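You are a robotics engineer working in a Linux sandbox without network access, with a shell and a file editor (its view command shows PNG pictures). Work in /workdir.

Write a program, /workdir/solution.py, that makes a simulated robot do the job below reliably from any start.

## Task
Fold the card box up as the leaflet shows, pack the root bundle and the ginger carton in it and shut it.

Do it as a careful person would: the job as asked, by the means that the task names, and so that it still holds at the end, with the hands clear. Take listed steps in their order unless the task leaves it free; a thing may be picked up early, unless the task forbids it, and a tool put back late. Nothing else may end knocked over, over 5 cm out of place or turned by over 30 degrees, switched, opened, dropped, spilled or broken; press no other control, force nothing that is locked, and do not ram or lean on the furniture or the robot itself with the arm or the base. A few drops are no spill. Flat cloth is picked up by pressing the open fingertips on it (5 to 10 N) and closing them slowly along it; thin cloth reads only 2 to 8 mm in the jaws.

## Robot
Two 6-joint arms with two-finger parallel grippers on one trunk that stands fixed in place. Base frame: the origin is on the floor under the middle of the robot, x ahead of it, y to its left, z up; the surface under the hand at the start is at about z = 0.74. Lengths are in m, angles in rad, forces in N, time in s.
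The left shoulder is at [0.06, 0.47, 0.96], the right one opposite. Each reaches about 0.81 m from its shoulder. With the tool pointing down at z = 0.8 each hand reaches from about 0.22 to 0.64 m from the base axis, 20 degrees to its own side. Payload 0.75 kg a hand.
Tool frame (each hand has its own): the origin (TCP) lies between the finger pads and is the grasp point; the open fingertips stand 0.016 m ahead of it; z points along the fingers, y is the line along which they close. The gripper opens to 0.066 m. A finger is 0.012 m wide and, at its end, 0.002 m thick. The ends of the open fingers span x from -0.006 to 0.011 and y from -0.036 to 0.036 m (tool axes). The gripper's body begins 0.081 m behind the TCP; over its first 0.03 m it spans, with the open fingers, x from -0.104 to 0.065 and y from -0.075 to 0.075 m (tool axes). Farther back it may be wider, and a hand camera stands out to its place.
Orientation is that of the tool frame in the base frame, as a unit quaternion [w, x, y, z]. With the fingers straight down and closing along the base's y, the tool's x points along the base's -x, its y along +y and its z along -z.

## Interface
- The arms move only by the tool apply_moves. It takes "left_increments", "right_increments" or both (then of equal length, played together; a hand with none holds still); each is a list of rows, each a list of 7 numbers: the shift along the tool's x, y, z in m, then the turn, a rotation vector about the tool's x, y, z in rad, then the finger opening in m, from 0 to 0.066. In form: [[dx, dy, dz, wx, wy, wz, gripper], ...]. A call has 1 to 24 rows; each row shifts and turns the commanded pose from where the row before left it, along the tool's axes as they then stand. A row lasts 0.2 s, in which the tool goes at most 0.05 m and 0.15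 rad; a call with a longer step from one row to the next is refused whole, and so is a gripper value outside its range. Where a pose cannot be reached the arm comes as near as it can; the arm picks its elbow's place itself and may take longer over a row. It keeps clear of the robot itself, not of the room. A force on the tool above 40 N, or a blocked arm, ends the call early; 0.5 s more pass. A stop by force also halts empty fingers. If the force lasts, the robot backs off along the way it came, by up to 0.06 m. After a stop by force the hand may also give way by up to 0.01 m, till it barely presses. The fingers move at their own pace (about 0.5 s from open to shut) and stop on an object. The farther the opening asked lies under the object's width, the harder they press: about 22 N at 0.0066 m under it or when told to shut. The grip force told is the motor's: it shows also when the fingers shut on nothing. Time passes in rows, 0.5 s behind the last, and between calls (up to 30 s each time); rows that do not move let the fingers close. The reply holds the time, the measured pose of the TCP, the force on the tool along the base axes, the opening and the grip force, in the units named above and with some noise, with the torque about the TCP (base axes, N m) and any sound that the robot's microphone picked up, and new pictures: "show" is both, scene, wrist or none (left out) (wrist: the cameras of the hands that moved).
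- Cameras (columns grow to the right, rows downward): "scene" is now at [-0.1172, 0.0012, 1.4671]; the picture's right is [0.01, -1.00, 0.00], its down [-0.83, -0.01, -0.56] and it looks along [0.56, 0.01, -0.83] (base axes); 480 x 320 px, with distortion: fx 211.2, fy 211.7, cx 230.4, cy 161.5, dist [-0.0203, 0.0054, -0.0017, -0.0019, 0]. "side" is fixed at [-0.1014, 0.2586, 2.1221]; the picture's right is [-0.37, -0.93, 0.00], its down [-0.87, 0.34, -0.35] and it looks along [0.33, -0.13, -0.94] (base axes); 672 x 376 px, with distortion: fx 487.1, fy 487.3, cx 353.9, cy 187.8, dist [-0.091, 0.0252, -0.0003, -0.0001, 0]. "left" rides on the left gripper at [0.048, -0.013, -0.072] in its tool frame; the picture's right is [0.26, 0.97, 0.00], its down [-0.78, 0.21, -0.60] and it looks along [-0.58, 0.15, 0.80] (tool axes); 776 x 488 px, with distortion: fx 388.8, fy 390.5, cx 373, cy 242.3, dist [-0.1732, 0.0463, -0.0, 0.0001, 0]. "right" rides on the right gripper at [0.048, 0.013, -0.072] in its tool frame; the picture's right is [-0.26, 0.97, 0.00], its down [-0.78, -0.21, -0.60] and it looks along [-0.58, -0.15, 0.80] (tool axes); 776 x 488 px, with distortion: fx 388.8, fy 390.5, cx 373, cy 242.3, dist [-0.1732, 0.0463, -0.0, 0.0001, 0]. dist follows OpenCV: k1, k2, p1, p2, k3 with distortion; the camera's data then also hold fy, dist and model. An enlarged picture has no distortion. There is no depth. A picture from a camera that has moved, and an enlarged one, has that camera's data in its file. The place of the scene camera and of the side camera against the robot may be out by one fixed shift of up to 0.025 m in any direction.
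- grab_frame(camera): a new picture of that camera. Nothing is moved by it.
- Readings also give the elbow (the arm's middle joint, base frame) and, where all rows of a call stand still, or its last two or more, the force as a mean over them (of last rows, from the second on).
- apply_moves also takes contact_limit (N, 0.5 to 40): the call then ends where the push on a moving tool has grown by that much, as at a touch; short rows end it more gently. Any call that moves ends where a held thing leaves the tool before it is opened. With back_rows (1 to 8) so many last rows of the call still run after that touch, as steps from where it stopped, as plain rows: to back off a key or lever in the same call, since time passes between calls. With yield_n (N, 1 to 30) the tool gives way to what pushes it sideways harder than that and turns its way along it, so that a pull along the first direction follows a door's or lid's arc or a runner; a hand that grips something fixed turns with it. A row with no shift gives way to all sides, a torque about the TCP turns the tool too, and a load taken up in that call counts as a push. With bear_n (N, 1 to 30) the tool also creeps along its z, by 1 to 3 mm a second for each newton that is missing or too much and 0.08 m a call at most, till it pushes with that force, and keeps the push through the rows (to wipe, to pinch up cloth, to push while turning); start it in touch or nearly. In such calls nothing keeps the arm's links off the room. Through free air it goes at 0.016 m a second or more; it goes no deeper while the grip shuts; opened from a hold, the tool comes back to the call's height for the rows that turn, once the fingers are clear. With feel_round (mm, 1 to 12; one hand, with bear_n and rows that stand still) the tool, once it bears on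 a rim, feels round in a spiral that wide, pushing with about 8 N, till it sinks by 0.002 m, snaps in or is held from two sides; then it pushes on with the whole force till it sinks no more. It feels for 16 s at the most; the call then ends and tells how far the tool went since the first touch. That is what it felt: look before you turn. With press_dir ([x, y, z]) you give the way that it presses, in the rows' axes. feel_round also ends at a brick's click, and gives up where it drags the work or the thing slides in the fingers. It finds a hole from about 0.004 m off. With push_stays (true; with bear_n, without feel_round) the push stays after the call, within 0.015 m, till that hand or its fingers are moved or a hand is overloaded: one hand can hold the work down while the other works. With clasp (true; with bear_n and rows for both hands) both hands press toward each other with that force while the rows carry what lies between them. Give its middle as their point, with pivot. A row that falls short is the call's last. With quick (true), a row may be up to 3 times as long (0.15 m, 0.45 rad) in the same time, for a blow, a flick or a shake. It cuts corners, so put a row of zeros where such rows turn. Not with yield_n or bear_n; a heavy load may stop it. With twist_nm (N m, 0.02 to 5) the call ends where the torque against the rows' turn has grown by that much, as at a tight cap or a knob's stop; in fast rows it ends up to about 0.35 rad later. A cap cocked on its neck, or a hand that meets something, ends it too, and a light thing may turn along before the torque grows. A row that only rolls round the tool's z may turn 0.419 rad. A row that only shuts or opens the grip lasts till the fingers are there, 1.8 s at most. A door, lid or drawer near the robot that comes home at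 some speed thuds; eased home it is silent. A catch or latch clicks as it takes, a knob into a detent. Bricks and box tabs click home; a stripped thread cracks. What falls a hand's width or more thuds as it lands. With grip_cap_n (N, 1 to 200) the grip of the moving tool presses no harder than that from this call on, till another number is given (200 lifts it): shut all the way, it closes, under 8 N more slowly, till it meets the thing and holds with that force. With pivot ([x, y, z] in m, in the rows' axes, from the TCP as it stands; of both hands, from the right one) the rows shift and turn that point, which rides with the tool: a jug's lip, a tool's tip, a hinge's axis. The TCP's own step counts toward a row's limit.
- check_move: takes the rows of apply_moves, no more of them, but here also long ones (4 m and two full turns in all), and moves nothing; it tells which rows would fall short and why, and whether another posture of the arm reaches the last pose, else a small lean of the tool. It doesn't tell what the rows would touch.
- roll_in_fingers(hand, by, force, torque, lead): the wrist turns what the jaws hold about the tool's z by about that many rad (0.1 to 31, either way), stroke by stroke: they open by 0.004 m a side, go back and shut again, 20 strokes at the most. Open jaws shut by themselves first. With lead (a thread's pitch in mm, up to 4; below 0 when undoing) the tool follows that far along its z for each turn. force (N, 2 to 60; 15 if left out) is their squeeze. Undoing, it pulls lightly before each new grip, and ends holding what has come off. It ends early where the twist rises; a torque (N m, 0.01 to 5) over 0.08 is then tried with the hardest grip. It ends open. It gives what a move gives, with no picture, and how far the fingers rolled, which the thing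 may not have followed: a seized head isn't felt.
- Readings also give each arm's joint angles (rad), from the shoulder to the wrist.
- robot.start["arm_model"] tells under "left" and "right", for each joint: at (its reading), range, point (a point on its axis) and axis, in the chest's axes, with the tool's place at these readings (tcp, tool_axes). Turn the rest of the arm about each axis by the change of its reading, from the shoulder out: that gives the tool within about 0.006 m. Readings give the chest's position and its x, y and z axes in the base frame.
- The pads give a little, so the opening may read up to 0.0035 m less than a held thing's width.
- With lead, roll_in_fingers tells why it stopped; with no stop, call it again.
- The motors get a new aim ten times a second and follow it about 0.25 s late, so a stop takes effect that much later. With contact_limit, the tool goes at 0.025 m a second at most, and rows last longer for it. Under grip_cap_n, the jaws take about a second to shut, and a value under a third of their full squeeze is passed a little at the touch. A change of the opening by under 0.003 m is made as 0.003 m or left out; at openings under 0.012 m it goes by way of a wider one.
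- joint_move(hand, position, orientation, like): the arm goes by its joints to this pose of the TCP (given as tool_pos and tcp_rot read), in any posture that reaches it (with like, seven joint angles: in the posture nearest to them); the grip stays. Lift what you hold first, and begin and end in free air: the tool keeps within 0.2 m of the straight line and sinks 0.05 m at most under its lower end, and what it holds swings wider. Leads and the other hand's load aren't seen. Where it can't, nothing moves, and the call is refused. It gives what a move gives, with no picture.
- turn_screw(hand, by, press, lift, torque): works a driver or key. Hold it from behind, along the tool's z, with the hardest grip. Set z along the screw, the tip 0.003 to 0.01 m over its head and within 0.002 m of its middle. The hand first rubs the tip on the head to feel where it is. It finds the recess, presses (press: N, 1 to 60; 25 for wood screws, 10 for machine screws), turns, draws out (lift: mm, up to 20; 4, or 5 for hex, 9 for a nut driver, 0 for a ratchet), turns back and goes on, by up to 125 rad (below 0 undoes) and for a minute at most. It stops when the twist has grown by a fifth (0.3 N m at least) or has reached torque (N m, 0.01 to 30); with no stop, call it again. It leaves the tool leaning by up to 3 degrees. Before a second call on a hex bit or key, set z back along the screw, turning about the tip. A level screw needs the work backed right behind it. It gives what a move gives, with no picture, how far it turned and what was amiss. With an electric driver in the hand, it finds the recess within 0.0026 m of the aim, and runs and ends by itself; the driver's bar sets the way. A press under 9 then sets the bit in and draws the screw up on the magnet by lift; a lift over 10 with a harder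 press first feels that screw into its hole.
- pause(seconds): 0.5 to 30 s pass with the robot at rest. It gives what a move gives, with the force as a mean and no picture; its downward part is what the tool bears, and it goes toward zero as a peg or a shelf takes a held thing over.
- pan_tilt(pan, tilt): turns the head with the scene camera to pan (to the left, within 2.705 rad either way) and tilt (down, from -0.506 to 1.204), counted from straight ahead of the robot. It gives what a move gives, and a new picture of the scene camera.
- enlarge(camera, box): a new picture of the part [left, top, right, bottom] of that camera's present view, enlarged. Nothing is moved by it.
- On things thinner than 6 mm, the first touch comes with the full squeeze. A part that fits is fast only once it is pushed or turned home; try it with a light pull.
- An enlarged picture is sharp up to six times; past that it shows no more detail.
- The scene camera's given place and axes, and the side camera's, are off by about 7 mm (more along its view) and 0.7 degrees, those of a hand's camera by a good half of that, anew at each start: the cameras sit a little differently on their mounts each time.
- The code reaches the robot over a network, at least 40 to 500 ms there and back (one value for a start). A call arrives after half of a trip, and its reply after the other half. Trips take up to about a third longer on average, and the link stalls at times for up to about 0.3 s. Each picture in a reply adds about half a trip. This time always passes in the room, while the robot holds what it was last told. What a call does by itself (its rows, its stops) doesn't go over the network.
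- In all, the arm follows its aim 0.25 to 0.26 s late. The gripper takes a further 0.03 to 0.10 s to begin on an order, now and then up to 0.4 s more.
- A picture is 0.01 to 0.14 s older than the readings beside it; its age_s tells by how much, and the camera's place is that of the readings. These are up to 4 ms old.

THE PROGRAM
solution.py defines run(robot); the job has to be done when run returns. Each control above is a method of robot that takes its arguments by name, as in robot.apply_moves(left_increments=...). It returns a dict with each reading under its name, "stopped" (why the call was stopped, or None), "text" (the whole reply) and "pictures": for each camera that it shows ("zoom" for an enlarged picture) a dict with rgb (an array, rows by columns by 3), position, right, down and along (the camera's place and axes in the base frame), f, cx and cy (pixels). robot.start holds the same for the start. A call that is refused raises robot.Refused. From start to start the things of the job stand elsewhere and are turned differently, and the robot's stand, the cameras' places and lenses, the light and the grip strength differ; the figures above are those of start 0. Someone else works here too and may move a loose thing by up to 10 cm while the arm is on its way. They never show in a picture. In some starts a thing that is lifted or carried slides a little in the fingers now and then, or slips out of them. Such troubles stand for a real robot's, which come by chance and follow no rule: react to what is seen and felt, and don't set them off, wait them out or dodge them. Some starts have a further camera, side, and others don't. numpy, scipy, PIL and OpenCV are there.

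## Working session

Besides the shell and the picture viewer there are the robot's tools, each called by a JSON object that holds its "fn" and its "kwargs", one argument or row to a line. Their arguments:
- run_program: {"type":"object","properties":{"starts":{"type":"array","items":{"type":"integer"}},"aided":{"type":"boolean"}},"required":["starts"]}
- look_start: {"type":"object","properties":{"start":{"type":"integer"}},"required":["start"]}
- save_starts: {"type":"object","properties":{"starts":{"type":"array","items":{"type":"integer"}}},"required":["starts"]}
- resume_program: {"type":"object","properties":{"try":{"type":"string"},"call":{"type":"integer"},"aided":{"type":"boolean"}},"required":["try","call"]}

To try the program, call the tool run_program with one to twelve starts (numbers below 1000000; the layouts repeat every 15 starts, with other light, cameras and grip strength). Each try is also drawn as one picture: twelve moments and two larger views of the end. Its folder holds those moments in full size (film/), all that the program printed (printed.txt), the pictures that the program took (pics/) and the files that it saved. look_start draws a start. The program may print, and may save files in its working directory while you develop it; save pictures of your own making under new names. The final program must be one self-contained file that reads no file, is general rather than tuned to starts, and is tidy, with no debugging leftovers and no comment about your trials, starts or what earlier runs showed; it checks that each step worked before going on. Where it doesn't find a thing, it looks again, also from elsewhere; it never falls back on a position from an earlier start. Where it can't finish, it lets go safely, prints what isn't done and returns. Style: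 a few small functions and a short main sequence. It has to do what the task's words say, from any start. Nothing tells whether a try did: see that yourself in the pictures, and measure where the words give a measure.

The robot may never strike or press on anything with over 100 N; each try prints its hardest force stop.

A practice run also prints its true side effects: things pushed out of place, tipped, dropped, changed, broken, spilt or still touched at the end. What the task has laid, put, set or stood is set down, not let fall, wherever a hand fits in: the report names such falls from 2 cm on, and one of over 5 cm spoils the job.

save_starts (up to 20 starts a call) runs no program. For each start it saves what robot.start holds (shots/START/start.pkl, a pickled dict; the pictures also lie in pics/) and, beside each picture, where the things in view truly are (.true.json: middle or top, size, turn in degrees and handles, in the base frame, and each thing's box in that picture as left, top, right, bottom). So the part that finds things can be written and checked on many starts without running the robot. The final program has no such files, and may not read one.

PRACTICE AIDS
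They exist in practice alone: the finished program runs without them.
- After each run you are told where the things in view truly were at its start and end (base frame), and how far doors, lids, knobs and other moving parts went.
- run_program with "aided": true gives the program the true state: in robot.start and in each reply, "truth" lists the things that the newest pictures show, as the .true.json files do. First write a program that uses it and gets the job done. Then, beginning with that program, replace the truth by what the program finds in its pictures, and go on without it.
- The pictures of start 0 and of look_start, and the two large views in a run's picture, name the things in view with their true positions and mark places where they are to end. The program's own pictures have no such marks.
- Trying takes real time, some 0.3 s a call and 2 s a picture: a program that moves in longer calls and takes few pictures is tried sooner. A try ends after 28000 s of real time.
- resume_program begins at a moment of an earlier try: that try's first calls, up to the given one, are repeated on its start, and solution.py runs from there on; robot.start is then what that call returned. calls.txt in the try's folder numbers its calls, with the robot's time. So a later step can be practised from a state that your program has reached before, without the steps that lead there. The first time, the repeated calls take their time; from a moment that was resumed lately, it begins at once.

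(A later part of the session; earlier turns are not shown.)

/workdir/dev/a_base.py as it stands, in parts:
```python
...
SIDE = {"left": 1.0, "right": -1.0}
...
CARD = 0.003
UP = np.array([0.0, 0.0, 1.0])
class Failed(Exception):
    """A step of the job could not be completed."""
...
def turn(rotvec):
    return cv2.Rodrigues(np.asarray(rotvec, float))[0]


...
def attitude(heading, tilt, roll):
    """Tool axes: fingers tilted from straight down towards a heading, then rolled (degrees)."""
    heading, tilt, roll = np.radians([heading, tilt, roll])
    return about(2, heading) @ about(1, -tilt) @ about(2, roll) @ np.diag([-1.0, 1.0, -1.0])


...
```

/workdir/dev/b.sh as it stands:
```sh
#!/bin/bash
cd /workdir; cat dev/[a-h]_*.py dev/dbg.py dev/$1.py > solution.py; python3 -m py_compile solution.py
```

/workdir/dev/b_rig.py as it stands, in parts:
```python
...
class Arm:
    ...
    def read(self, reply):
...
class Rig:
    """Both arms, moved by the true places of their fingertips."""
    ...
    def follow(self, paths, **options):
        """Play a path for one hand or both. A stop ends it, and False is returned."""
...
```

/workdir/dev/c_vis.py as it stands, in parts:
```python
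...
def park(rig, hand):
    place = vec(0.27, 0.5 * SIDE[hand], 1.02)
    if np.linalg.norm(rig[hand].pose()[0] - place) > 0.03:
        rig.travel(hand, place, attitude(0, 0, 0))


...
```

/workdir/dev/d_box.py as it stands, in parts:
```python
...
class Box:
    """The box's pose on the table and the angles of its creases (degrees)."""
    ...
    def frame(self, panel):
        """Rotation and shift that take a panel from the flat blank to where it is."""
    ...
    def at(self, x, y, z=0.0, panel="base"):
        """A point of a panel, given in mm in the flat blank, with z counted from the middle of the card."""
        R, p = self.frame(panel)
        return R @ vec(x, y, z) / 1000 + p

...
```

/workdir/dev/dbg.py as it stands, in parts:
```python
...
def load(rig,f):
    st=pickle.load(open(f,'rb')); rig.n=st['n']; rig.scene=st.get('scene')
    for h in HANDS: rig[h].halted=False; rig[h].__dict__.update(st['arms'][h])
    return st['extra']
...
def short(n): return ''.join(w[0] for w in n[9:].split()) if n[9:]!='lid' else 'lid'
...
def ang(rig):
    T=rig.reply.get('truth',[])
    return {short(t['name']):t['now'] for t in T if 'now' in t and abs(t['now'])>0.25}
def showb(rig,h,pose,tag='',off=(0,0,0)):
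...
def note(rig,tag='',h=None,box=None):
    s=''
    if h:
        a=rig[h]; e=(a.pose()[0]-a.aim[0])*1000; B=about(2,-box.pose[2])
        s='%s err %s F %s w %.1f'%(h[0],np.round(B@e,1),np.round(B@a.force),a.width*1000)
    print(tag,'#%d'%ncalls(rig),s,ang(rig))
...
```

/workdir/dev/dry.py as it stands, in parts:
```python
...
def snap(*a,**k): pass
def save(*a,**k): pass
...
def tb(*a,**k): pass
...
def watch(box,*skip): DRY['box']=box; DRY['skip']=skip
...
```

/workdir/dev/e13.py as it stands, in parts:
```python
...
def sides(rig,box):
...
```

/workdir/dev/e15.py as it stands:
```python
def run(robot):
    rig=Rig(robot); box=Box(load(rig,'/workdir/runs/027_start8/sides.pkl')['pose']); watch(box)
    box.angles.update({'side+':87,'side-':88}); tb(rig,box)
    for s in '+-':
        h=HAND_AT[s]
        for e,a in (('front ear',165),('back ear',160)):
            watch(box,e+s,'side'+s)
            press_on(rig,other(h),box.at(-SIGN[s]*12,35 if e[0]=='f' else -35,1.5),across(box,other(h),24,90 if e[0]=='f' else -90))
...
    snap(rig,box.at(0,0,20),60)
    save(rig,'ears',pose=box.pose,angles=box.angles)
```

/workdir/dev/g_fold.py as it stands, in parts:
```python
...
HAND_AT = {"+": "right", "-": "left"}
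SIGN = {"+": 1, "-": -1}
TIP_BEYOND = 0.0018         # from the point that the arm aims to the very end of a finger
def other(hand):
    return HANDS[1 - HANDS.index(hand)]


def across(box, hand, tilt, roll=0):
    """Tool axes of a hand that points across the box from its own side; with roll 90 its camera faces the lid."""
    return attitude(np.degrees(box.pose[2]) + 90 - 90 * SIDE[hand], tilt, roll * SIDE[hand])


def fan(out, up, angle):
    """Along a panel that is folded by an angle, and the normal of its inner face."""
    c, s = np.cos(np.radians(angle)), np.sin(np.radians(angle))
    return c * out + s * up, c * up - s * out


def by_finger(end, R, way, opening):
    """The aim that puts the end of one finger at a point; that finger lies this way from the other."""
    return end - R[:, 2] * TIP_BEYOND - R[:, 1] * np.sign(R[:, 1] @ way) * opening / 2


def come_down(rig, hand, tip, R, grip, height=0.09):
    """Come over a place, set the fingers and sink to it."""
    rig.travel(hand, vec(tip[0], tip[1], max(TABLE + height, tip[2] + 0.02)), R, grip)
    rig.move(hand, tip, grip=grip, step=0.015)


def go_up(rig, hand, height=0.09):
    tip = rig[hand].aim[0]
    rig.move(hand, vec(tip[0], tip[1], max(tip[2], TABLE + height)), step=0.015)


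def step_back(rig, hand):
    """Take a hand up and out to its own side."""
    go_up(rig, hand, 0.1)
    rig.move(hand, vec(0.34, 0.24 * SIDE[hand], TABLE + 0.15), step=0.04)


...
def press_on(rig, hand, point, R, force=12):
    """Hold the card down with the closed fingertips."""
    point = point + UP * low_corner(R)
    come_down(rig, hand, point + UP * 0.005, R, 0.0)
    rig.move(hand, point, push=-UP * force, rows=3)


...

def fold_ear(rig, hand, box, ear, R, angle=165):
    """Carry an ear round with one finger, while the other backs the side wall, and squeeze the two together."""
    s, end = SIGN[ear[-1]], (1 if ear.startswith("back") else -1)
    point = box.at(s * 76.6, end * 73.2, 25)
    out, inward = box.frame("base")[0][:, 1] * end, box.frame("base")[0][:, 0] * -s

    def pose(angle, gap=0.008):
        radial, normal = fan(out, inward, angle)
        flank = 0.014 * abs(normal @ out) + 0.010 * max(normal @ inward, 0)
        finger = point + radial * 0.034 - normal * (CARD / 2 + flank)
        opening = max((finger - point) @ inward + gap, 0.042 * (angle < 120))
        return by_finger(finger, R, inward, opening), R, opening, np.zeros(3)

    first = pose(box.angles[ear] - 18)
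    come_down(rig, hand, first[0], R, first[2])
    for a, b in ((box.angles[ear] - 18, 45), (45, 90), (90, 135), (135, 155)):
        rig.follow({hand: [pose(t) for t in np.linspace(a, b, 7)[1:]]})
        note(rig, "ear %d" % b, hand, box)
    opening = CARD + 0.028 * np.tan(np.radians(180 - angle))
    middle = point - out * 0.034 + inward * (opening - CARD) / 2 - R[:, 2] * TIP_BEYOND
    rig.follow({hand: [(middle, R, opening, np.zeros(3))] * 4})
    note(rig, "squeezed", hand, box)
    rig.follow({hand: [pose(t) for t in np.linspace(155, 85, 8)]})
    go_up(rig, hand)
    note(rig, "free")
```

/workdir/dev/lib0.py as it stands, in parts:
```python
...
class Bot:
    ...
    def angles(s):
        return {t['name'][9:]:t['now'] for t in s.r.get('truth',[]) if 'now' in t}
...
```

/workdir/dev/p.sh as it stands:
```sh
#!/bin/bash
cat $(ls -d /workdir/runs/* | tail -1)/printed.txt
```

{"fn": "resume_program", "kwargs": {
  "try": "027_start8",
  "call": 152,
  "aided": true
}}

```text
start 8: the program crashed; ended at 453 s after 41 calls; force stops 5, the hardest at 48 N; side effects: order box right front ear is still touched; order box right back ear is still touched; order box does not stay where it was left; picture: runs/028_start8/film.png
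truly, at the start (base frame, m): card box middle [0.403, 0.006, 0.741], turned -164.0 degrees; root bundle middle [0.356, 0.323, 0.751], turned -51.0 degrees; card box inside top [0.403, 0.004, 0.743], turned -164.0 degrees; ginger carton middle [0.389, -0.432, 0.75], turned 77.0 degrees; card box right front ear middle [0.278, 0.077, 0.741], turned to -0.0 degrees (shut 90.0, open 0.0); card box right back ear middle [0.334, -0.118, 0.741], turned to 0.0 degrees (shut 90.0, open 0.0); card box right lid wing middle [0.371, -0.21, 0.741], turned to 0.0 degrees (shut 90.0, open 0.0); card box front wall middle [0.375, 0.103, 0.741], turned to -0.0 degrees (shut 90.0, open 0.0); card box wall top middle [0.367, 0.129, 0.741], turned to -0.0 degrees (shut 90.0, open 0.0); card box right side middle [0.306, -0.022, 0.741], turned to -0.0 degrees (shut 90.0, open 0.0); card box inner wall middle [0.36, 0.155, 0.741], turned to 0.0 degrees (shut 90.0, open 0.0); card box lid middle [0.457, -0.183, 0.741], turned to 0.0 degrees (shut 90.0, open 0.0); card box back wall middle [0.431, -0.091, 0.741], turned to -0.0 degrees (shut 90.0, open 0.0); card box lid flap middle [0.483, -0.27, 0.741], turned to 0.0 degrees (shut 90.0, open 0.0); card box left front ear middle [0.471, 0.132, 0.741], turned to -0.0 degrees (shut 90.0, open 0.0); card box left side middle [0.5, 0.034, 0.741], turned to -0.0 degrees (shut 90.0, open 0.0)
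truly, at the end (base frame, m): card box middle [0.304, -0.404, 0.767], turned -123.0 degrees; root bundle middle [0.356, 0.323, 0.751], turned -51.0 degrees; card box inside top [0.305, -0.406, 0.768], turned -123.0 degrees; ginger carton middle [0.391, -0.432, 0.75], turned 77.0 degrees; card box right back ear middle [0.352, -0.511, 0.773], turned to 3.1 degrees (shut 90.0, open 0.0); card box back wall middle [0.387, -0.461, 0.771], turned to -2.3 degrees (shut 90.0, open 0.0); card box right lid wing middle [0.421, -0.588, 0.749], turned to 1.3 degrees (shut 90.0, open 0.0); card box lid middle [0.467, -0.513, 0.772], turned to -0.4 degrees (shut 90.0, open 0.0); card box right side middle [0.269, -0.456, 0.768], turned to 134.4 degrees (shut 90.0, open 0.0); card box left back ear middle [0.426, -0.395, 0.816], turned to -17.7 degrees (shut 90.0, open 0.0); card box left lid wing middle [0.517, -0.442, 0.795], turned to 1.4 degrees (shut 90.0, open 0.0); card box lid flap middle [0.542, -0.564, 0.773], turned to 0.9 degrees (shut 90.0, open 0.0); card box left side middle [0.34, -0.346, 0.81], turned to 88.3 degrees (shut 90.0, open 0.0); card box right front ear middle [0.184, -0.399, 0.763], turned to -1.1 degrees (shut 90.0, open 0.0); card box front wall middle [0.22, -0.348, 0.762], turned to 0.9 degrees (shut 90.0, open 0.0); card box wall top middle [0.198, -0.332, 0.761], turned to -1.5 degrees (shut 90.0, open 0.0)
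truly, parts that move: card box right front ear turns from 90 (shut) to 0 (open) degrees: -0 at the start, -26 to 7.4 on the way, -1.1 at the end; card box right back ear turns from 90 (shut) to 0 (open) degrees: 0 at the start, -26 to 21.7 on the way, 3.1 at the end; card box right lid wing turns from 90 (shut) to 0 (open) degrees: 0 at the start, -0.1 to 1.3 on the way, 1.3 at the end; card box front wall turns from 90 (shut) to 0 (open) degrees: -0 at the start, -5.1 to 3.5 on the way, 0.9 at the end; card box wall top turns from 90 (shut) to 0 (open) degrees: -0 at the start, -1.5 to 10.7 on the way, -1.5 at the end; card box right side turns from 90 (shut) to 0 (open) degrees: -0 at the start, -0.1 to 145.4 on the way, 134.4 at the end; card box inner wall turns from 90 (shut) to 0 (open) degrees: 0 at the start, 0 to 2.5 on the way, 0.7 at the end; card box lid turns from 90 (shut) to 0 (open) degrees: 0 at the start, -2 to 5.8 on the way, -0.4 at the end
17.7, 'lid': 5.8, 'iw': 0.8, 'lbe': -17.7}
stopped: stopped in row 2 (left hand): the force on the tool passed its limit at 40 N (the readings are from after the stop); the commanded pose is now the measured one
squeezed #180 r err [0. 0. 0.] F [ 13. -14.   2.] w 12.9 {'rbe': 21.7, 'fw': 1.9, 'bw': -7.1, 'rs': 110.8, 'ls': 88.4, 'wt': 0.5, 'rfe': -1.5, 'lfe': -17.7, 'lid': 4.7, 'iw': 0.8, 'lbe': -17.7}
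stopped: stopped in row 5 (right hand): the force on the tool passed its limit at 40 N (the readings are from after the stop); the commanded pose is now the measured one
free #182  {'rbe': 9.7, 'rs': 110.2, 'fw': 2.7, 'ls': 88.2, 'bw': -2.5, 'rfe': -2.8, 'wt': 2.9, 'lfe': -17.7, 'lid': -1.5, 'iw': 0.8, 'lbe': -17.7}
stopped: stopped in row 2 (right hand): the force on the tool passed its limit at 40 N (the readings are from after the stop); the commanded pose is now the measured one
BOX #189 [ 0.384 -0.55   1.466] {'top': -0.9, 'back': -0.9, 'lid': -0.7, 'flap': 0.9, 'side+': 64.4, 'front ear+': -1.9, 'side-': 87.8, 'back ear-': -17.7, 'wing-': 1.4}
stopped: stopped in row 6 (right hand): the force on the tool passed its limit at 48 N (the readings are from after the stop); the commanded pose is now the measured one
stopped: stopped in row 3 (right hand): the force on the tool passed its limit at 48 N (the readings are from after the stop); the commanded pose is now the measured one
Traceback (most recent call last):
  File "solution.py", line 934, in run
    fold_ear(rig,h,box,e+s,across(box,h,8,-90),a); box.angles[e+s]=90; step_back(rig,h); go_up(rig,other(h),0.11)
    ~~~~~~~~^^^^^^^^^^^^^^^^^^^^^^^^^^^^^^^^^^^^^
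  File "solution.py", line 850, in fold_ear
    come_down(rig, hand, first[0], R, first[2])
    ~~~~~~~~~^^^^^^^^^^^^^^^^^^^^^^^^^^^^^^^^^^
  File "solution.py", line 750, in come_down
    rig.travel(hand, vec(tip[0], tip[1], max(TABLE + height, tip[2] + 0.02)), R, grip)
    ~~~~~~~~~~^^^^^^^^^^^^^^^^^^^^^^^^^^^^^^^^^^^^^^^^^^^^^^^^^^^^^^^^^^^^^^^^^^^^^^^^
  File "solution.py", line 285, in travel
    self.jump(hand, tip, R)
    ~~~~~~~~~^^^^^^^^^^^^^^
  File "solution.py", line 248, in jump
    raise Failed("the %s hand cannot reach %s" % (hand, np.round(tip, 3)))
<run_path>.Failed: the left hand cannot reach [ 0.471 -0.682  0.83 ]
```

```bash
cd /workdir; dev/p.sh | head -16 | cut -c1-230
```

```text
BOX #153 [ 0.362 -0.005 -1.606] {'side+': 87, 'side-': 88}
ear 45 #160 r err [ 3.6 -0.5 -1.9] F [19. -7.  5.] w 41.3 {'rfe': 7.2, 'ls': 88.6, 'bw': 0.3, 'lbe': -17.7, 'rs': 106.0, 'fw': -0.5, 'iw': 0.6, 'rbe': -11.5, 'lfe': -17.8}
ear 90 #161 r err [  3.8 -10.4  -1.5] F [ 24. -19.  10.] w 40.6 {'rfe': 7.4, 'ls': 88.6, 'bw': 1.4, 'rs': 130.9, 'fw': -5.1, 'lbe': -17.7, 'wt': 1.5, 'iw': 2.5, 'rbe': -11.5, 'lfe': -17.8}
ear 135 #162 r err [ 0.2 -2.  -0.7] F [ 15. -11.   4.] w 39.6 {'rfe': -0.7, 'rs': 130.7, 'ls': 88.5, 'lbe': -17.7, 'rbe': -11.5, 'iw': 0.9, 'lfe': -17.8}
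ear 155 #163 r err [-0.1 -1.9 -0.7] F [12. -9.  2.] w 29.1 {'rs': 114.7, 'rfe': -0.7, 'ls': 88.5, 'lbe': -17.7, 'rbe': -11.5, 'iw': 0.9, 'lfe': -17.8}
squeezed #164 r err [-0.2 -0.9 -0.6] F [ 5. -5. -8.] w 10.0 {'rs': 96.8, 'ls': 88.5, 'rfe': -0.7, 'lbe': -17.7, 'rbe': -11.5, 'lfe': -17.8, 'iw': 0.9}
free #166  {'ls': 88.5, 'rfe': 1.4, 'lbe': -17.7, 'rs': 86.8, 'rbe': -11.5, 'iw': 0.9, 'lfe': -17.8}
ear 45 #176 r err [ 4.7  1.1 -4.5] F [ 20. -18.   3.] w 42.7 {'rbe': 13.6, 'fw': 0.4, 'ls': 88.5, 'rs': 103.1, 'bw': -1.5, 'rfe': 1.3, 'lfe': -17.7, 'iw': 0.9, 'lid': 1.2, 'lbe': -17.7}
ear 90 #177 r err [20.7 21.3 -3.1] F [-8. 28. -4.] w 42.2 {'rbe': 13.9, 'fw': 1.1, 'ls': 88.5, 'rs': 111.7, 'bw': -4.3, 'wt': -0.7, 'rfe': 0.9, 'lfe': -17.7, 'iw': 0.8, 'lid': 3.3, 'lbe': -17.7}
ear 135 #178 r err [29.8 36.1 -3.2] F [-5. 36. -8.] w 39.4 {'rbe': 18.6, 'fw': 1.7, 'ls': 88.5, 'rs': 112.6, 'bw': -6.5, 'rfe': -0.3, 'lfe': -17.7, 'lid': 4.9, 'iw': 0.8, 'lbe': -17.7}
ear 155 #179 r err [28.3 35.9 -2.7] F [-3. 37. -9.] w 28.1 {'rbe': 21.5, 'fw': 2.0, 'bw': -7.7, 'ls': 88.5, 'rs': 112.3, 'rfe': -1.2, 'lfe': -17.7, 'lid': 5.8, 'iw': 0.8, 'lbe': -17.7}
stopped: stopped in row 2 (left hand): the force on the tool passed its limit at 40 N (the readings are from after the stop); the commanded pose is now the measured one
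squeezed #180 r err [0. 0. 0.] F [ 13. -14.   2.] w 12.9 {'rbe': 21.7, 'fw': 1.9, 'bw': -7.1, 'rs': 110.8, 'ls': 88.4, 'wt': 0.5, 'rfe': -1.5, 'lfe': -17.7, 'lid': 4.7, 'iw': 0.8, 'lbe': -17.7}
stopped: stopped in row 5 (right hand): the force on the tool passed its limit at 40 N (the readings are from after the stop); the commanded pose is now the measured one
free #182  {'rbe': 9.7, 'rs': 110.2, 'fw': 2.7, 'ls': 88.2, 'bw': -2.5, 'rfe': -2.8, 'wt': 2.9, 'lfe': -17.7, 'lid': -1.5, 'iw': 0.8, 'lbe': -17.7}
stopped: stopped in row 2 (right hand): the force on the tool passed its limit at 40 N (the readings are from after the stop); the commanded pose is now the measured one
```

View /workdir/runs/028_start8/film.png

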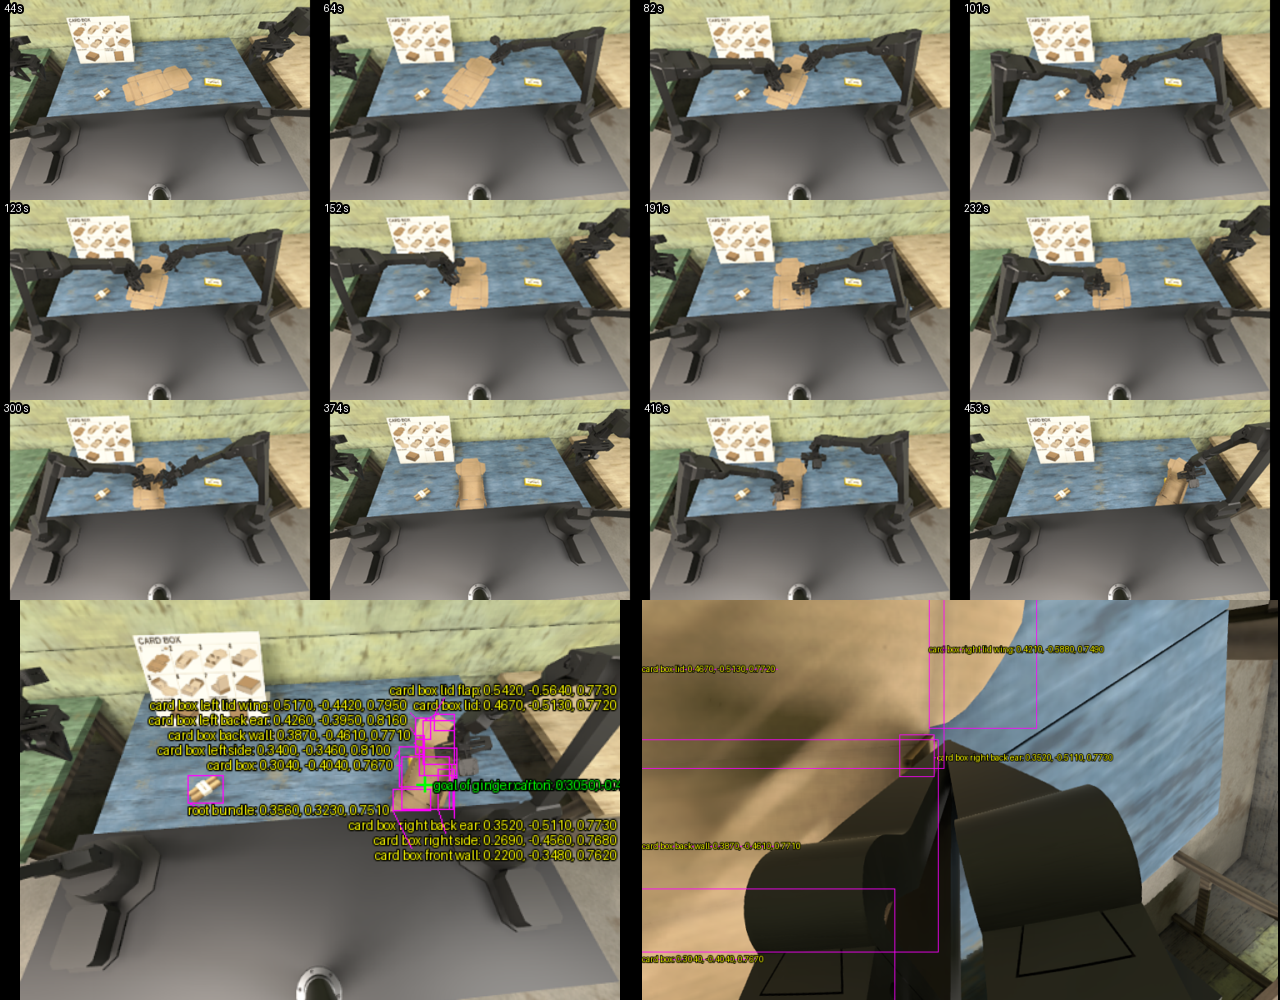

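```bash
cd /workdir/dev; python3 - <<'E'
s=open('g_fold.py').read()
a=s.index('def fold_ear')
s=s[:a]+'''def ear_crease(box, ear, height):
    """A point of an upright ear's crease, the way along the unfolded ear, and the way into the box."""
    s, end, axes = SIGN[ear[-1]], (1 if ear.startswith("back") else -1), box.frame("base")[0]
    return box.at(s * 76.6, end * 73.2, height), axes[:, 1] * end, axes[:, 0] * -s


def start_ear(rig, hand, box, ear, roll):
    """Push an ear half way round, low down where that does not tip its side wall."""
    point, out, inward = ear_crease(box, ear, 9)
    facing = fan(out, inward, 35)[1]
    R = attitude(np.degrees(np.arctan2(facing[1], facing[0])), 8, roll * SIDE[hand])

    def pose(angle):
        radial, normal = fan(out, inward, angle)
        end = point + radial * 0.042 - normal * (CARD / 2 + 0.006 * abs(normal @ R[:, 0]))
        return by_finger(end, R, -facing, 0.05), R, 0.05, np.zeros(3)

    first = box.angles[ear] - 16
    come_down(rig, hand, *pose(first)[:3])
    rig.follow({hand: [pose(a) for a in np.linspace(first, 40, 8)[1:]]})
    note(rig, "ear", hand, box)
    rig.follow({hand: [pose(a) for a in np.linspace(40, 92, 8)[1:]]})
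    note(rig, "ear", hand, box)
    rig.follow({hand: [pose(a) for a in np.linspace(92, 25, 7)[1:]]})
    go_up(rig, hand, 0.07)
    note(rig, "free")


def fold_ear(rig, hand, box, ear, R, angle=165):
    """Carry an ear round with one finger, while the other backs the side wall, and squeeze the two together."""
    point, out, inward = ear_crease(box, ear, 23)

    def pose(angle, gap=0.007):
        radial, normal = fan(out, inward, angle)
        flank = 0.014 * abs(normal @ out) + 0.010 * max(normal @ inward, 0)
        finger = point + radial * 0.034 - normal * (CARD / 2 + flank)
        opening = max((finger - point) @ inward + gap, 0.04 * (angle < 120))
        return by_finger(finger, R, inward, opening), R, opening, np.zeros(3)

    come_down(rig, hand, *pose(22)[:3], height=0.07)
    for a, b in ((22, 65), (65, 100), (100, 135), (135, 155)):
        if not rig.follow({hand: [pose(t) for t in np.linspace(a, b, 6)[1:]]}):
            raise Failed("the %s is stuck" % ear)
        note(rig, "ear %d" % b, hand, box)
    opening = CARD + 0.028 * np.tan(np.radians(180 - angle))
    middle = point - out * 0.034 + inward * (opening - CARD) / 2 - R[:, 2] * TIP_BEYOND
    rig.follow({hand: [(middle, R, opening, np.zeros(3))] * 4})
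    note(rig, "squeezed", hand, box)
    rig.follow({hand: [pose(t) for t in np.linspace(155, 75, 8)]})
    go_up(rig, hand)
    note(rig, "free")
'''
open('g_fold.py','w').write(s)
s=open('e15.py').read()
s=s.replace("            fold_ear(","            start_ear(rig,h,box,e+s,-90)\n            fold_ear(")
open('e15.py','w').write(s)
s=open('dbg.py').read()
s=s.replace("    return {short(t['name']):t['now'] for t in T if 'now' in t and abs(t['now'])>0.25}","""    old=rig.__dict__.setdefault('old',{}); new={short(t['name']):t['now'] for t in T if 'now' in t and abs(t['now']-old.get(short(t['name']),0))>0.7}
    old.update(new); return ' '.join('%s=%.0f'%kv for kv in new.items())""")
open('dbg.py','w').write(s)
E
python3 dry.py e15 | grep -v -E "^(ear|squ)" | uniq; ./b.sh e15
```

```text
   move r start_ear<run: Lcam-Rrail=13
   move r start_ear<run: Lcam-Rrail=1 Lf-1-Rf-1=17 Lrail-Rcam=19 Lbody-Rrail=16
   move r start_ear<run: Lcam-Rrail=1
free
   jump r travel<come_down: rq6=-0
   move r travel<come_down: rq6=-0Traceback (most recent call last):
  File "/workdir/dev/dry.py", line 86, in <module>
    exec(open('/workdir/dev/%s.py'%sys.argv[1]).read()); run(Rb())
                                                         ~~~^^^^^^
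  File "<string>", line 9, in run
  File "/workdir/dev/g_fold.py", line 136, in start_ear
    come_down(rig, hand, *pose(first)[:3])
    ~~~~~~~~~^^^^^^^^^^^^^^^^^^^^^^^^^^^^^
  File "/workdir/dev/g_fold.py", line 33, in come_down
    rig.move(hand, tip, grip=grip, step=0.015)
    ~~~~~~~~^^^^^^^^^^^^^^^^^^^^^^^^^^^^^^^^^^
  File "/workdir/dev/b_rig.py", line 166, in move
    return self.follow({hand: self[hand].line(np.array(tip, float), R, **how)})
           ~~~~~~~~~~~^^^^^^^^^^^^^^^^^^^^^^^^^^^^^^^^^^^^^^^^^^^^^^^^^^^^^^^^^
  File "/workdir/dev/dry.py", line 67, in _follow
    if q is None: raise Failed('reach %s %s'%(h,tip))
                  ^^^^^^^^^^^^^^^^^^^^^^^^^^^^^^^^^^^
Failed: reach right [ 0.4613 -0.0857  0.8003]
```

```bash
cd /workdir/dev; cat > e15.py <<'E'
def run(robot):
    rig=Rig(robot); box=Box(load(rig,'/workdir/runs/027_start8/sides.pkl')['pose']); watch(box)
    box.angles.update({'side+':87,'side-':88}); tb(rig,box)
    for s in '+-':
        h=HAND_AT[s]
        for e,end,a in (('front ear',-1,165),('back ear',1,160)):
            watch(box,e+s,'side'+s)
            press_on(rig,other(h),box.at(-SIGN[s]*14,-end*45,1.5),across(box,other(h),25,end*90))
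            start_ear(rig,h,box,e+s,90*end)
            fold_ear(rig,h,box,e+s,across(box,h,8,90*end),a); box.angles[e+s]=90; step_back(rig,h); go_up(rig,other(h),0.11)
        park(rig,h); park(rig,other(h)); tb(rig,box)
    snap(rig,box.at(0,0,20),60)
    save(rig,'ears',pose=box.pose,angles=box.angles)
E
python3 dry.py e15 | grep -v -E "^(ear|squ)" | uniq; ./b.sh e15
```

```text
   move r start_ear<run: Lbrk-Rrail=6
   move r start_ear<run: Lbrk-Rrail=1
   move r start_ear<run: Lbrk-Rf-1=1 Lbrk-Rrail=0
   move r move<go_up: Lbrk-Rrail=19
free
   move r start_ear<run: Lbrk-Rrail=6
   move r start_ear<run: Lbrk-Rrail=1
   move r start_ear<run: Lbrk-Rf+1=1 Lbrk-Rrail=0
   move r move<go_up: Lbrk-Rrail=19
free
   move r move<come_down: rf+1-back ear+=2
   move r move<press_on: rf+1-back ear+=0
   move l travel<come_down: rf+1-back ear+=0
   move l move<come_down: rf+1-back ear+=0
   move l start_ear<run: rf+1-back ear+=0 Lrail-Rbrk=6 Lf+1-Rbrk=16
   move l start_ear<run: Lf+1-Rbrk=2 Lrail-Rbrk=1 rf+1-back ear+=0 Lbody-Rbrk=16
   move l start_ear<run: Lf+1-Rbrk=1 Lrail-Rbrk=0 rf+1-back ear+=0
   move l move<go_up: Lrail-Rbrk=19 rf+1-back ear+=0
free
   move l travel<come_down: rf+1-back ear+=0
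   move l move<come_down: rf+1-back ear+=0
   move l fold_ear<run: rf+1-back ear+=0
   move l move<go_up: rf+1-back ear+=0
free
   move l move<go_up: rf+1-back ear+=0
   move l move<step_back: rf+1-back ear+=0
   move r move<come_down: rf-1-front ear+=2
   move r move<press_on: rf-1-front ear+=0
   move l travel<come_down: rf-1-front ear+=0 lrail-leaf=7
   move l move<come_down: rf-1-front ear+=0
   move l start_ear<run: rf-1-front ear+=0 lq2=3 lspan=7 Lrail-Rbrk=6 Lf-1-Rbrk=16
   move l start_ear<run: Lf-1-Rbrk=2 Lrail-Rbrk=1 lq2=3 lspan=7 rf-1-front ear+=0 Lbody-Rbrk=16
   move l start_ear<run: Lf-1-Rbrk=1 Lrail-Rbrk=0 lq2=4 lspan=8 rf-1-front ear+=0
   move l move<go_up: Lrail-Rbrk=19 lq2=8 lspan=7 rf-1-front ear+=0
free
   move l travel<come_down: lspan=14 rf-1-front ear+=0 lrail-leaf=6 lf+1-leaf=6
   move l move<come_down: lf+1-leaf=6 lbody-leaf=8 rf-1-front ear+=0
   move l fold_ear<run: lf+1-leaf=8 rf-1-front ear+=0
   move l fold_ear<run: rf-1-front ear+=0
   move l move<go_up: rf-1-front ear+=0
free
   move l move<go_up: rf-1-front ear+=0
   move l move<step_back: rf-1-front ear+=0 lbrk-leaf=2
```

```bash
cd /workdir/dev; python3 - <<'E'
s=open('g_fold.py').read()
s=s.replace("""    R = attitude(np.degrees(np.arctan2(facing[1], facing[0])), 8, roll * SIDE[hand])
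""","""    R = turn(np.cross(inward, UP) * np.radians(18)) @ attitude(np.degrees(np.arctan2(facing[1], facing[0])), 0, roll * SIDE[hand])
""").replace("-facing, 0.05), R, 0.05,","-facing, 0.036), R, 0.036,").replace("np.linspace(40, 92, 8)","np.linspace(40, 88, 8)").replace("np.linspace(92, 25, 7)","np.linspace(88, 25, 7)")
open('g_fold.py','w').write(s)
s=open('e15.py').read()
s=s.replace("box.at(-SIGN[s]*14,-end*45,1.5),across(box,other(h),25,end*90)","box.at(-SIGN[s]*12,-end*38,1.5),across(box,other(h),26,-end*90)").replace("across(box,h,8,","across(box,h,10,")
open('e15.py','w').write(s)
E
python3 dry.py e15 | grep -v -E "^(ear|squ)" | uniq; ./b.sh e15
```

```text
   move r start_ear<run: Lcam-Rrail=13
   move r start_ear<run: Lcam-Rrail=18
free
   move r start_ear<run: Lcam-Rrail=13
   move r start_ear<run: Lcam-Rrail=18
free
   move l start_ear<run: Lrail-Rcam=13
   move l start_ear<run: Lrail-Rcam=18
free
   move l travel<come_down: lrail-leaf=-1
   move l move<come_down: lrail-leaf=1 lbody-leaf=8
   move l start_ear<run: lrail-leaf=4
   move l start_ear<run: Lrail-Rcam=13
   move l start_ear<run: Lrail-Rcam=18
free
   move l travel<come_down: lrail-leaf=7 lbody-leaf=6 lf+1-leaf=6
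   move l move<come_down: lf+1-leaf=6 lbody-leaf=6
   move l fold_ear<run: lf+1-leaf=6 lbody-leaf=5
free
   move l move<step_back: lbrk-leaf=2
```

{"fn": "resume_program", "kwargs": {
  "try": "027_start8",
  "call": 152,
  "aided": true
}}

```text
start 8: the program ran to its end; ended at 556 s after 98 calls; force stops 0; side effects: none; picture: runs/029_start8/film.png
truly, at the start (base frame, m): card box middle [0.403, 0.006, 0.741], turned -164.0 degrees; root bundle middle [0.356, 0.323, 0.751], turned -51.0 degrees; card box inside top [0.403, 0.004, 0.743], turned -164.0 degrees; ginger carton middle [0.389, -0.432, 0.75], turned 77.0 degrees; card box right front ear middle [0.278, 0.077, 0.741], turned to -0.0 degrees (shut 90.0, open 0.0); card box right back ear middle [0.334, -0.118, 0.741], turned to 0.0 degrees (shut 90.0, open 0.0); card box right lid wing middle [0.371, -0.21, 0.741], turned to 0.0 degrees (shut 90.0, open 0.0); card box front wall middle [0.375, 0.103, 0.741], turned to -0.0 degrees (shut 90.0, open 0.0); card box wall top middle [0.367, 0.129, 0.741], turned to -0.0 degrees (shut 90.0, open 0.0); card box right side middle [0.306, -0.022, 0.741], turned to -0.0 degrees (shut 90.0, open 0.0); card box inner wall middle [0.36, 0.155, 0.741], turned to 0.0 degrees (shut 90.0, open 0.0); card box lid middle [0.457, -0.183, 0.741], turned to 0.0 degrees (shut 90.0, open 0.0); card box back wall middle [0.431, -0.091, 0.741], turned to -0.0 degrees (shut 90.0, open 0.0); card box lid flap middle [0.483, -0.27, 0.741], turned to 0.0 degrees (shut 90.0, open 0.0); card box left front ear middle [0.471, 0.132, 0.741], turned to -0.0 degrees (shut 90.0, open 0.0); card box left side middle [0.5, 0.034, 0.741], turned to -0.0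 degrees (shut 90.0, open 0.0)
truly, at the end (base frame, m): card box middle [0.342, 0.046, 0.742], turned -88.0 degrees; root bundle middle [0.356, 0.323, 0.751], turned -51.0 degrees; card box inside top [0.344, 0.046, 0.743], turned -88.0 degrees; ginger carton middle [0.389, -0.432, 0.75], turned 77.0 degrees
truly, parts that move: card box right front ear turns from 90 (shut) to 0 (open) degrees: -0 at the start, -11.6 to 166.2 on the way, 90.2 at the end; card box right back ear turns from 90 (shut) to 0 (open) degrees: 0 at the start, -12.3 to 0 on the way, -8.8 at the end; card box right lid wing turns from 90 (shut) to 0 (open) degrees: 0 at the start, 0 to 0 on the way, 0 at the end; card box front wall turns from 90 (shut) to 0 (open) degrees: -0 at the start, -0.1 to 0.1 on the way, 0 at the end; card box wall top turns from 90 (shut) to 0 (open) degrees: -0 at the start, -0.1 to -0 on the way, -0.1 at the end; card box right side turns from 90 (shut) to 0 (open) degrees: -0 at the start, -0 to 87.9 on the way, 79.3 at the end; card box inner wall turns from 90 (shut) to 0 (open) degrees: 0 at the start, 0 to 0.1 on the way, 0.1 at the end; card box lid turns from 90 (shut) to 0 (open) degrees: 0 at the start, -0.1 to 0.1 on the way, 0 at the end
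BOX #153 [ 0.362 -0.005 -1.606] {'side+': 87, 'side-': 88}
ear #159 r err [ 2.  -0.7 -2.2] F [16. -8.  4.] w 36.2 rfe=38 ls=89 lbe=-18 rs=83 rbe=-12 lfe=-18
ear #160 r err [ 1.1 -3.4 -2.5] F [ 15. -11.   3.] w 36.2 rfe=104 rs=86
free #162  rfe=51 rs=82
ear 65 #165 r err [ 1.2 -0.5 -0.5] F [14. -8.  3.] w 39.9 rfe=66 rs=85
ear 100 #166 r err [ 0.5 -1.2 -1.2] F [ 15. -10.   4.] w 42.8 rfe=99 rs=88
ear 135 #167 r err [-1.1 -1.1 -1.2] F [ 6. -6.  5.] w 38.9 rfe=132 rs=86
ear 155 #168 r err [-0.7  0.3 -0.2] F [-5.  1. -5.] w 27.5 rfe=148 rs=79
stopped: stopped in row 4 (right hand): the held thing left the tool; the commanded pose is now the measured one
squeezed #169 r err [0. 0. 0.] F [ 8. -5.  0.] w 13.6 rfe=166 rs=82
free #171  rfe=91 rs=86
ear #182 r err [ 1.  -0.  -2.9] F [ 18. -18.   4.] w 36.0 rbe=-7 rs=82
ear #183 r err [ 2.  -0.9 -6. ] F [-18.  18.  -6.] w 36.0 rbe=-9
free #185  rbe=-12 rs=74
ear 65 #188 r err [ 0.7  0.3 -2.3] F [ 17. -17.   2.] w 40.1 rbe=-8 rs=75
ear 100 #189 r err [ 1.4 -2.  -5.3] F [-16.  19.  -6.] w 43.0 rs=79
ear 135 #190 r err [ 0.9 -1.6 -3.3] F [-8.  9. -7.] w 39.1 rbe=-9
ear 155 #191 r err [ 1.1 -2.2 -3.4] F [-18.  15.  -6.] w 28.2 
squeezed #192 r err [ 0.6 -0.8 -3.6] F [-16.  15.  -6.] w 13.3 
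free #194  
BOX #201 [ 0.342  0.048 -1.553] {'side+': 87, 'front ear+': 90, 'back ear+': 90, 'side-': 88}
ear #207 l err [12.4  9.  26. ] F [-14.  -7.   5.] w 36.0 ls=78
ear #208 l err [11.9  9.7 26.1] F [-12.  -9.   4.] w 36.0 
free #210  
ear 65 #213 l err [11.   7.4 24.4] F [-14.  -8.   3.] w 40.1 lfe=-2 ls=93
ear 100 #214 l err [10.9  8.  23.5] F [-14. -10.   2.] w 43.3 lfe=-5 ls=107
ear 135 #215 l err [11.1  8.2 24.7] F [-12. -11.   3.] w 39.3 lfe=-8 ls=105
ear 155 #216 l err [12.   8.4 24.8] F [-6. -5.  2.] w 27.7 
squeezed #217 l err [ 9.9  7.7 21.5] F [4. 4. 2.] w 10.9 ls=108
free #219  ls=89
ear #229 l err [10.2  7.8 29.1] F [-14. -15.   3.] w 36.2 lbe=-12 ls=81
ear #230 l err [ 9.4  9.4 25.2] F [15. 18. -8.] w 36.2 
free #232  
ear 65 #235 l err [ 7.5  8.7 29.3] F [-12. -13.   4.] w 40.1 lbe=-10
ear 100 #236 l err [10.   8.3 24.8] F [13. 18. -6.] w 43.2 lbe=-12 ls=85
ear 135 #237 l err [12.1  7.7 25.6] F [14. 16. -7.] w 39.3 ls=82
ear 155 #238 l err [10.1  7.8 23.7] F [13. 15. -5.] w 28.1 
squeezed #239 l err [ 6.4  5.5 13.1] F [10. 12. -4.] w 13.1 
free #241  ls=72
BOX #248 [ 0.34   0.046 -1.536] {'side+': 87, 'front ear+': 90, 'back ear+': 90, 'side-': 88, 'front ear-': 90, 'back ear-': 90}
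CHECKPOINT ears call 250
```

```bash
cd /workdir; ls dev; wc -l dev/*.py
```

```text
a_base.py
b.sh
b_rig.py
c_vis.py
d_box.py
dbg.py
dry.py
e1.py
e10.py
e11.py
e12.py
e13.py
e14.py
e15.py
e2.py
e3.py
e4.py
e5.py
e6.py
e7.py
e8.py
e9.py
f_place.py
g_fold.py
geom.py
kfit.py
lib0.py
mask_left.png
mask_right.png
mk.sh
mont.py
off.py
old_f_place.txt
old_g_fold.txt
p.sh
pnp.py
pnp14.pkl
poses.json
rect.py
t1.py
t2.py
t3.py
t4.py
vis0.py
  111 dev/a_base.py
  177 dev/b_rig.py
  270 dev/c_vis.py
   66 dev/d_box.py
   66 dev/dbg.py
   86 dev/dry.py
   32 dev/e1.py
   13 dev/e10.py
   30 dev/e11.py
   30 dev/e12.py
   18 dev/e13.py
   11 dev/e14.py
   13 dev/e15.py
   18 dev/e2.py
   33 dev/e3.py
    8 dev/e4.py
   34 dev/e5.py
   17 dev/e6.py
   22 dev/e7.py
   15 dev/e8.py
    8 dev/e9.py
   94 dev/f_place.py
  168 dev/g_fold.py
   36 dev/geom.py
   35 dev/kfit.py
   98 dev/lib0.py
   13 dev/mont.py
   13 dev/off.py
   21 dev/pnp.py
   23 dev/rect.py
    9 dev/t1.py
   12 dev/t2.py
   36 dev/t3.py
   12 dev/t4.py
   60 dev/vis0.py
 1708 total
```

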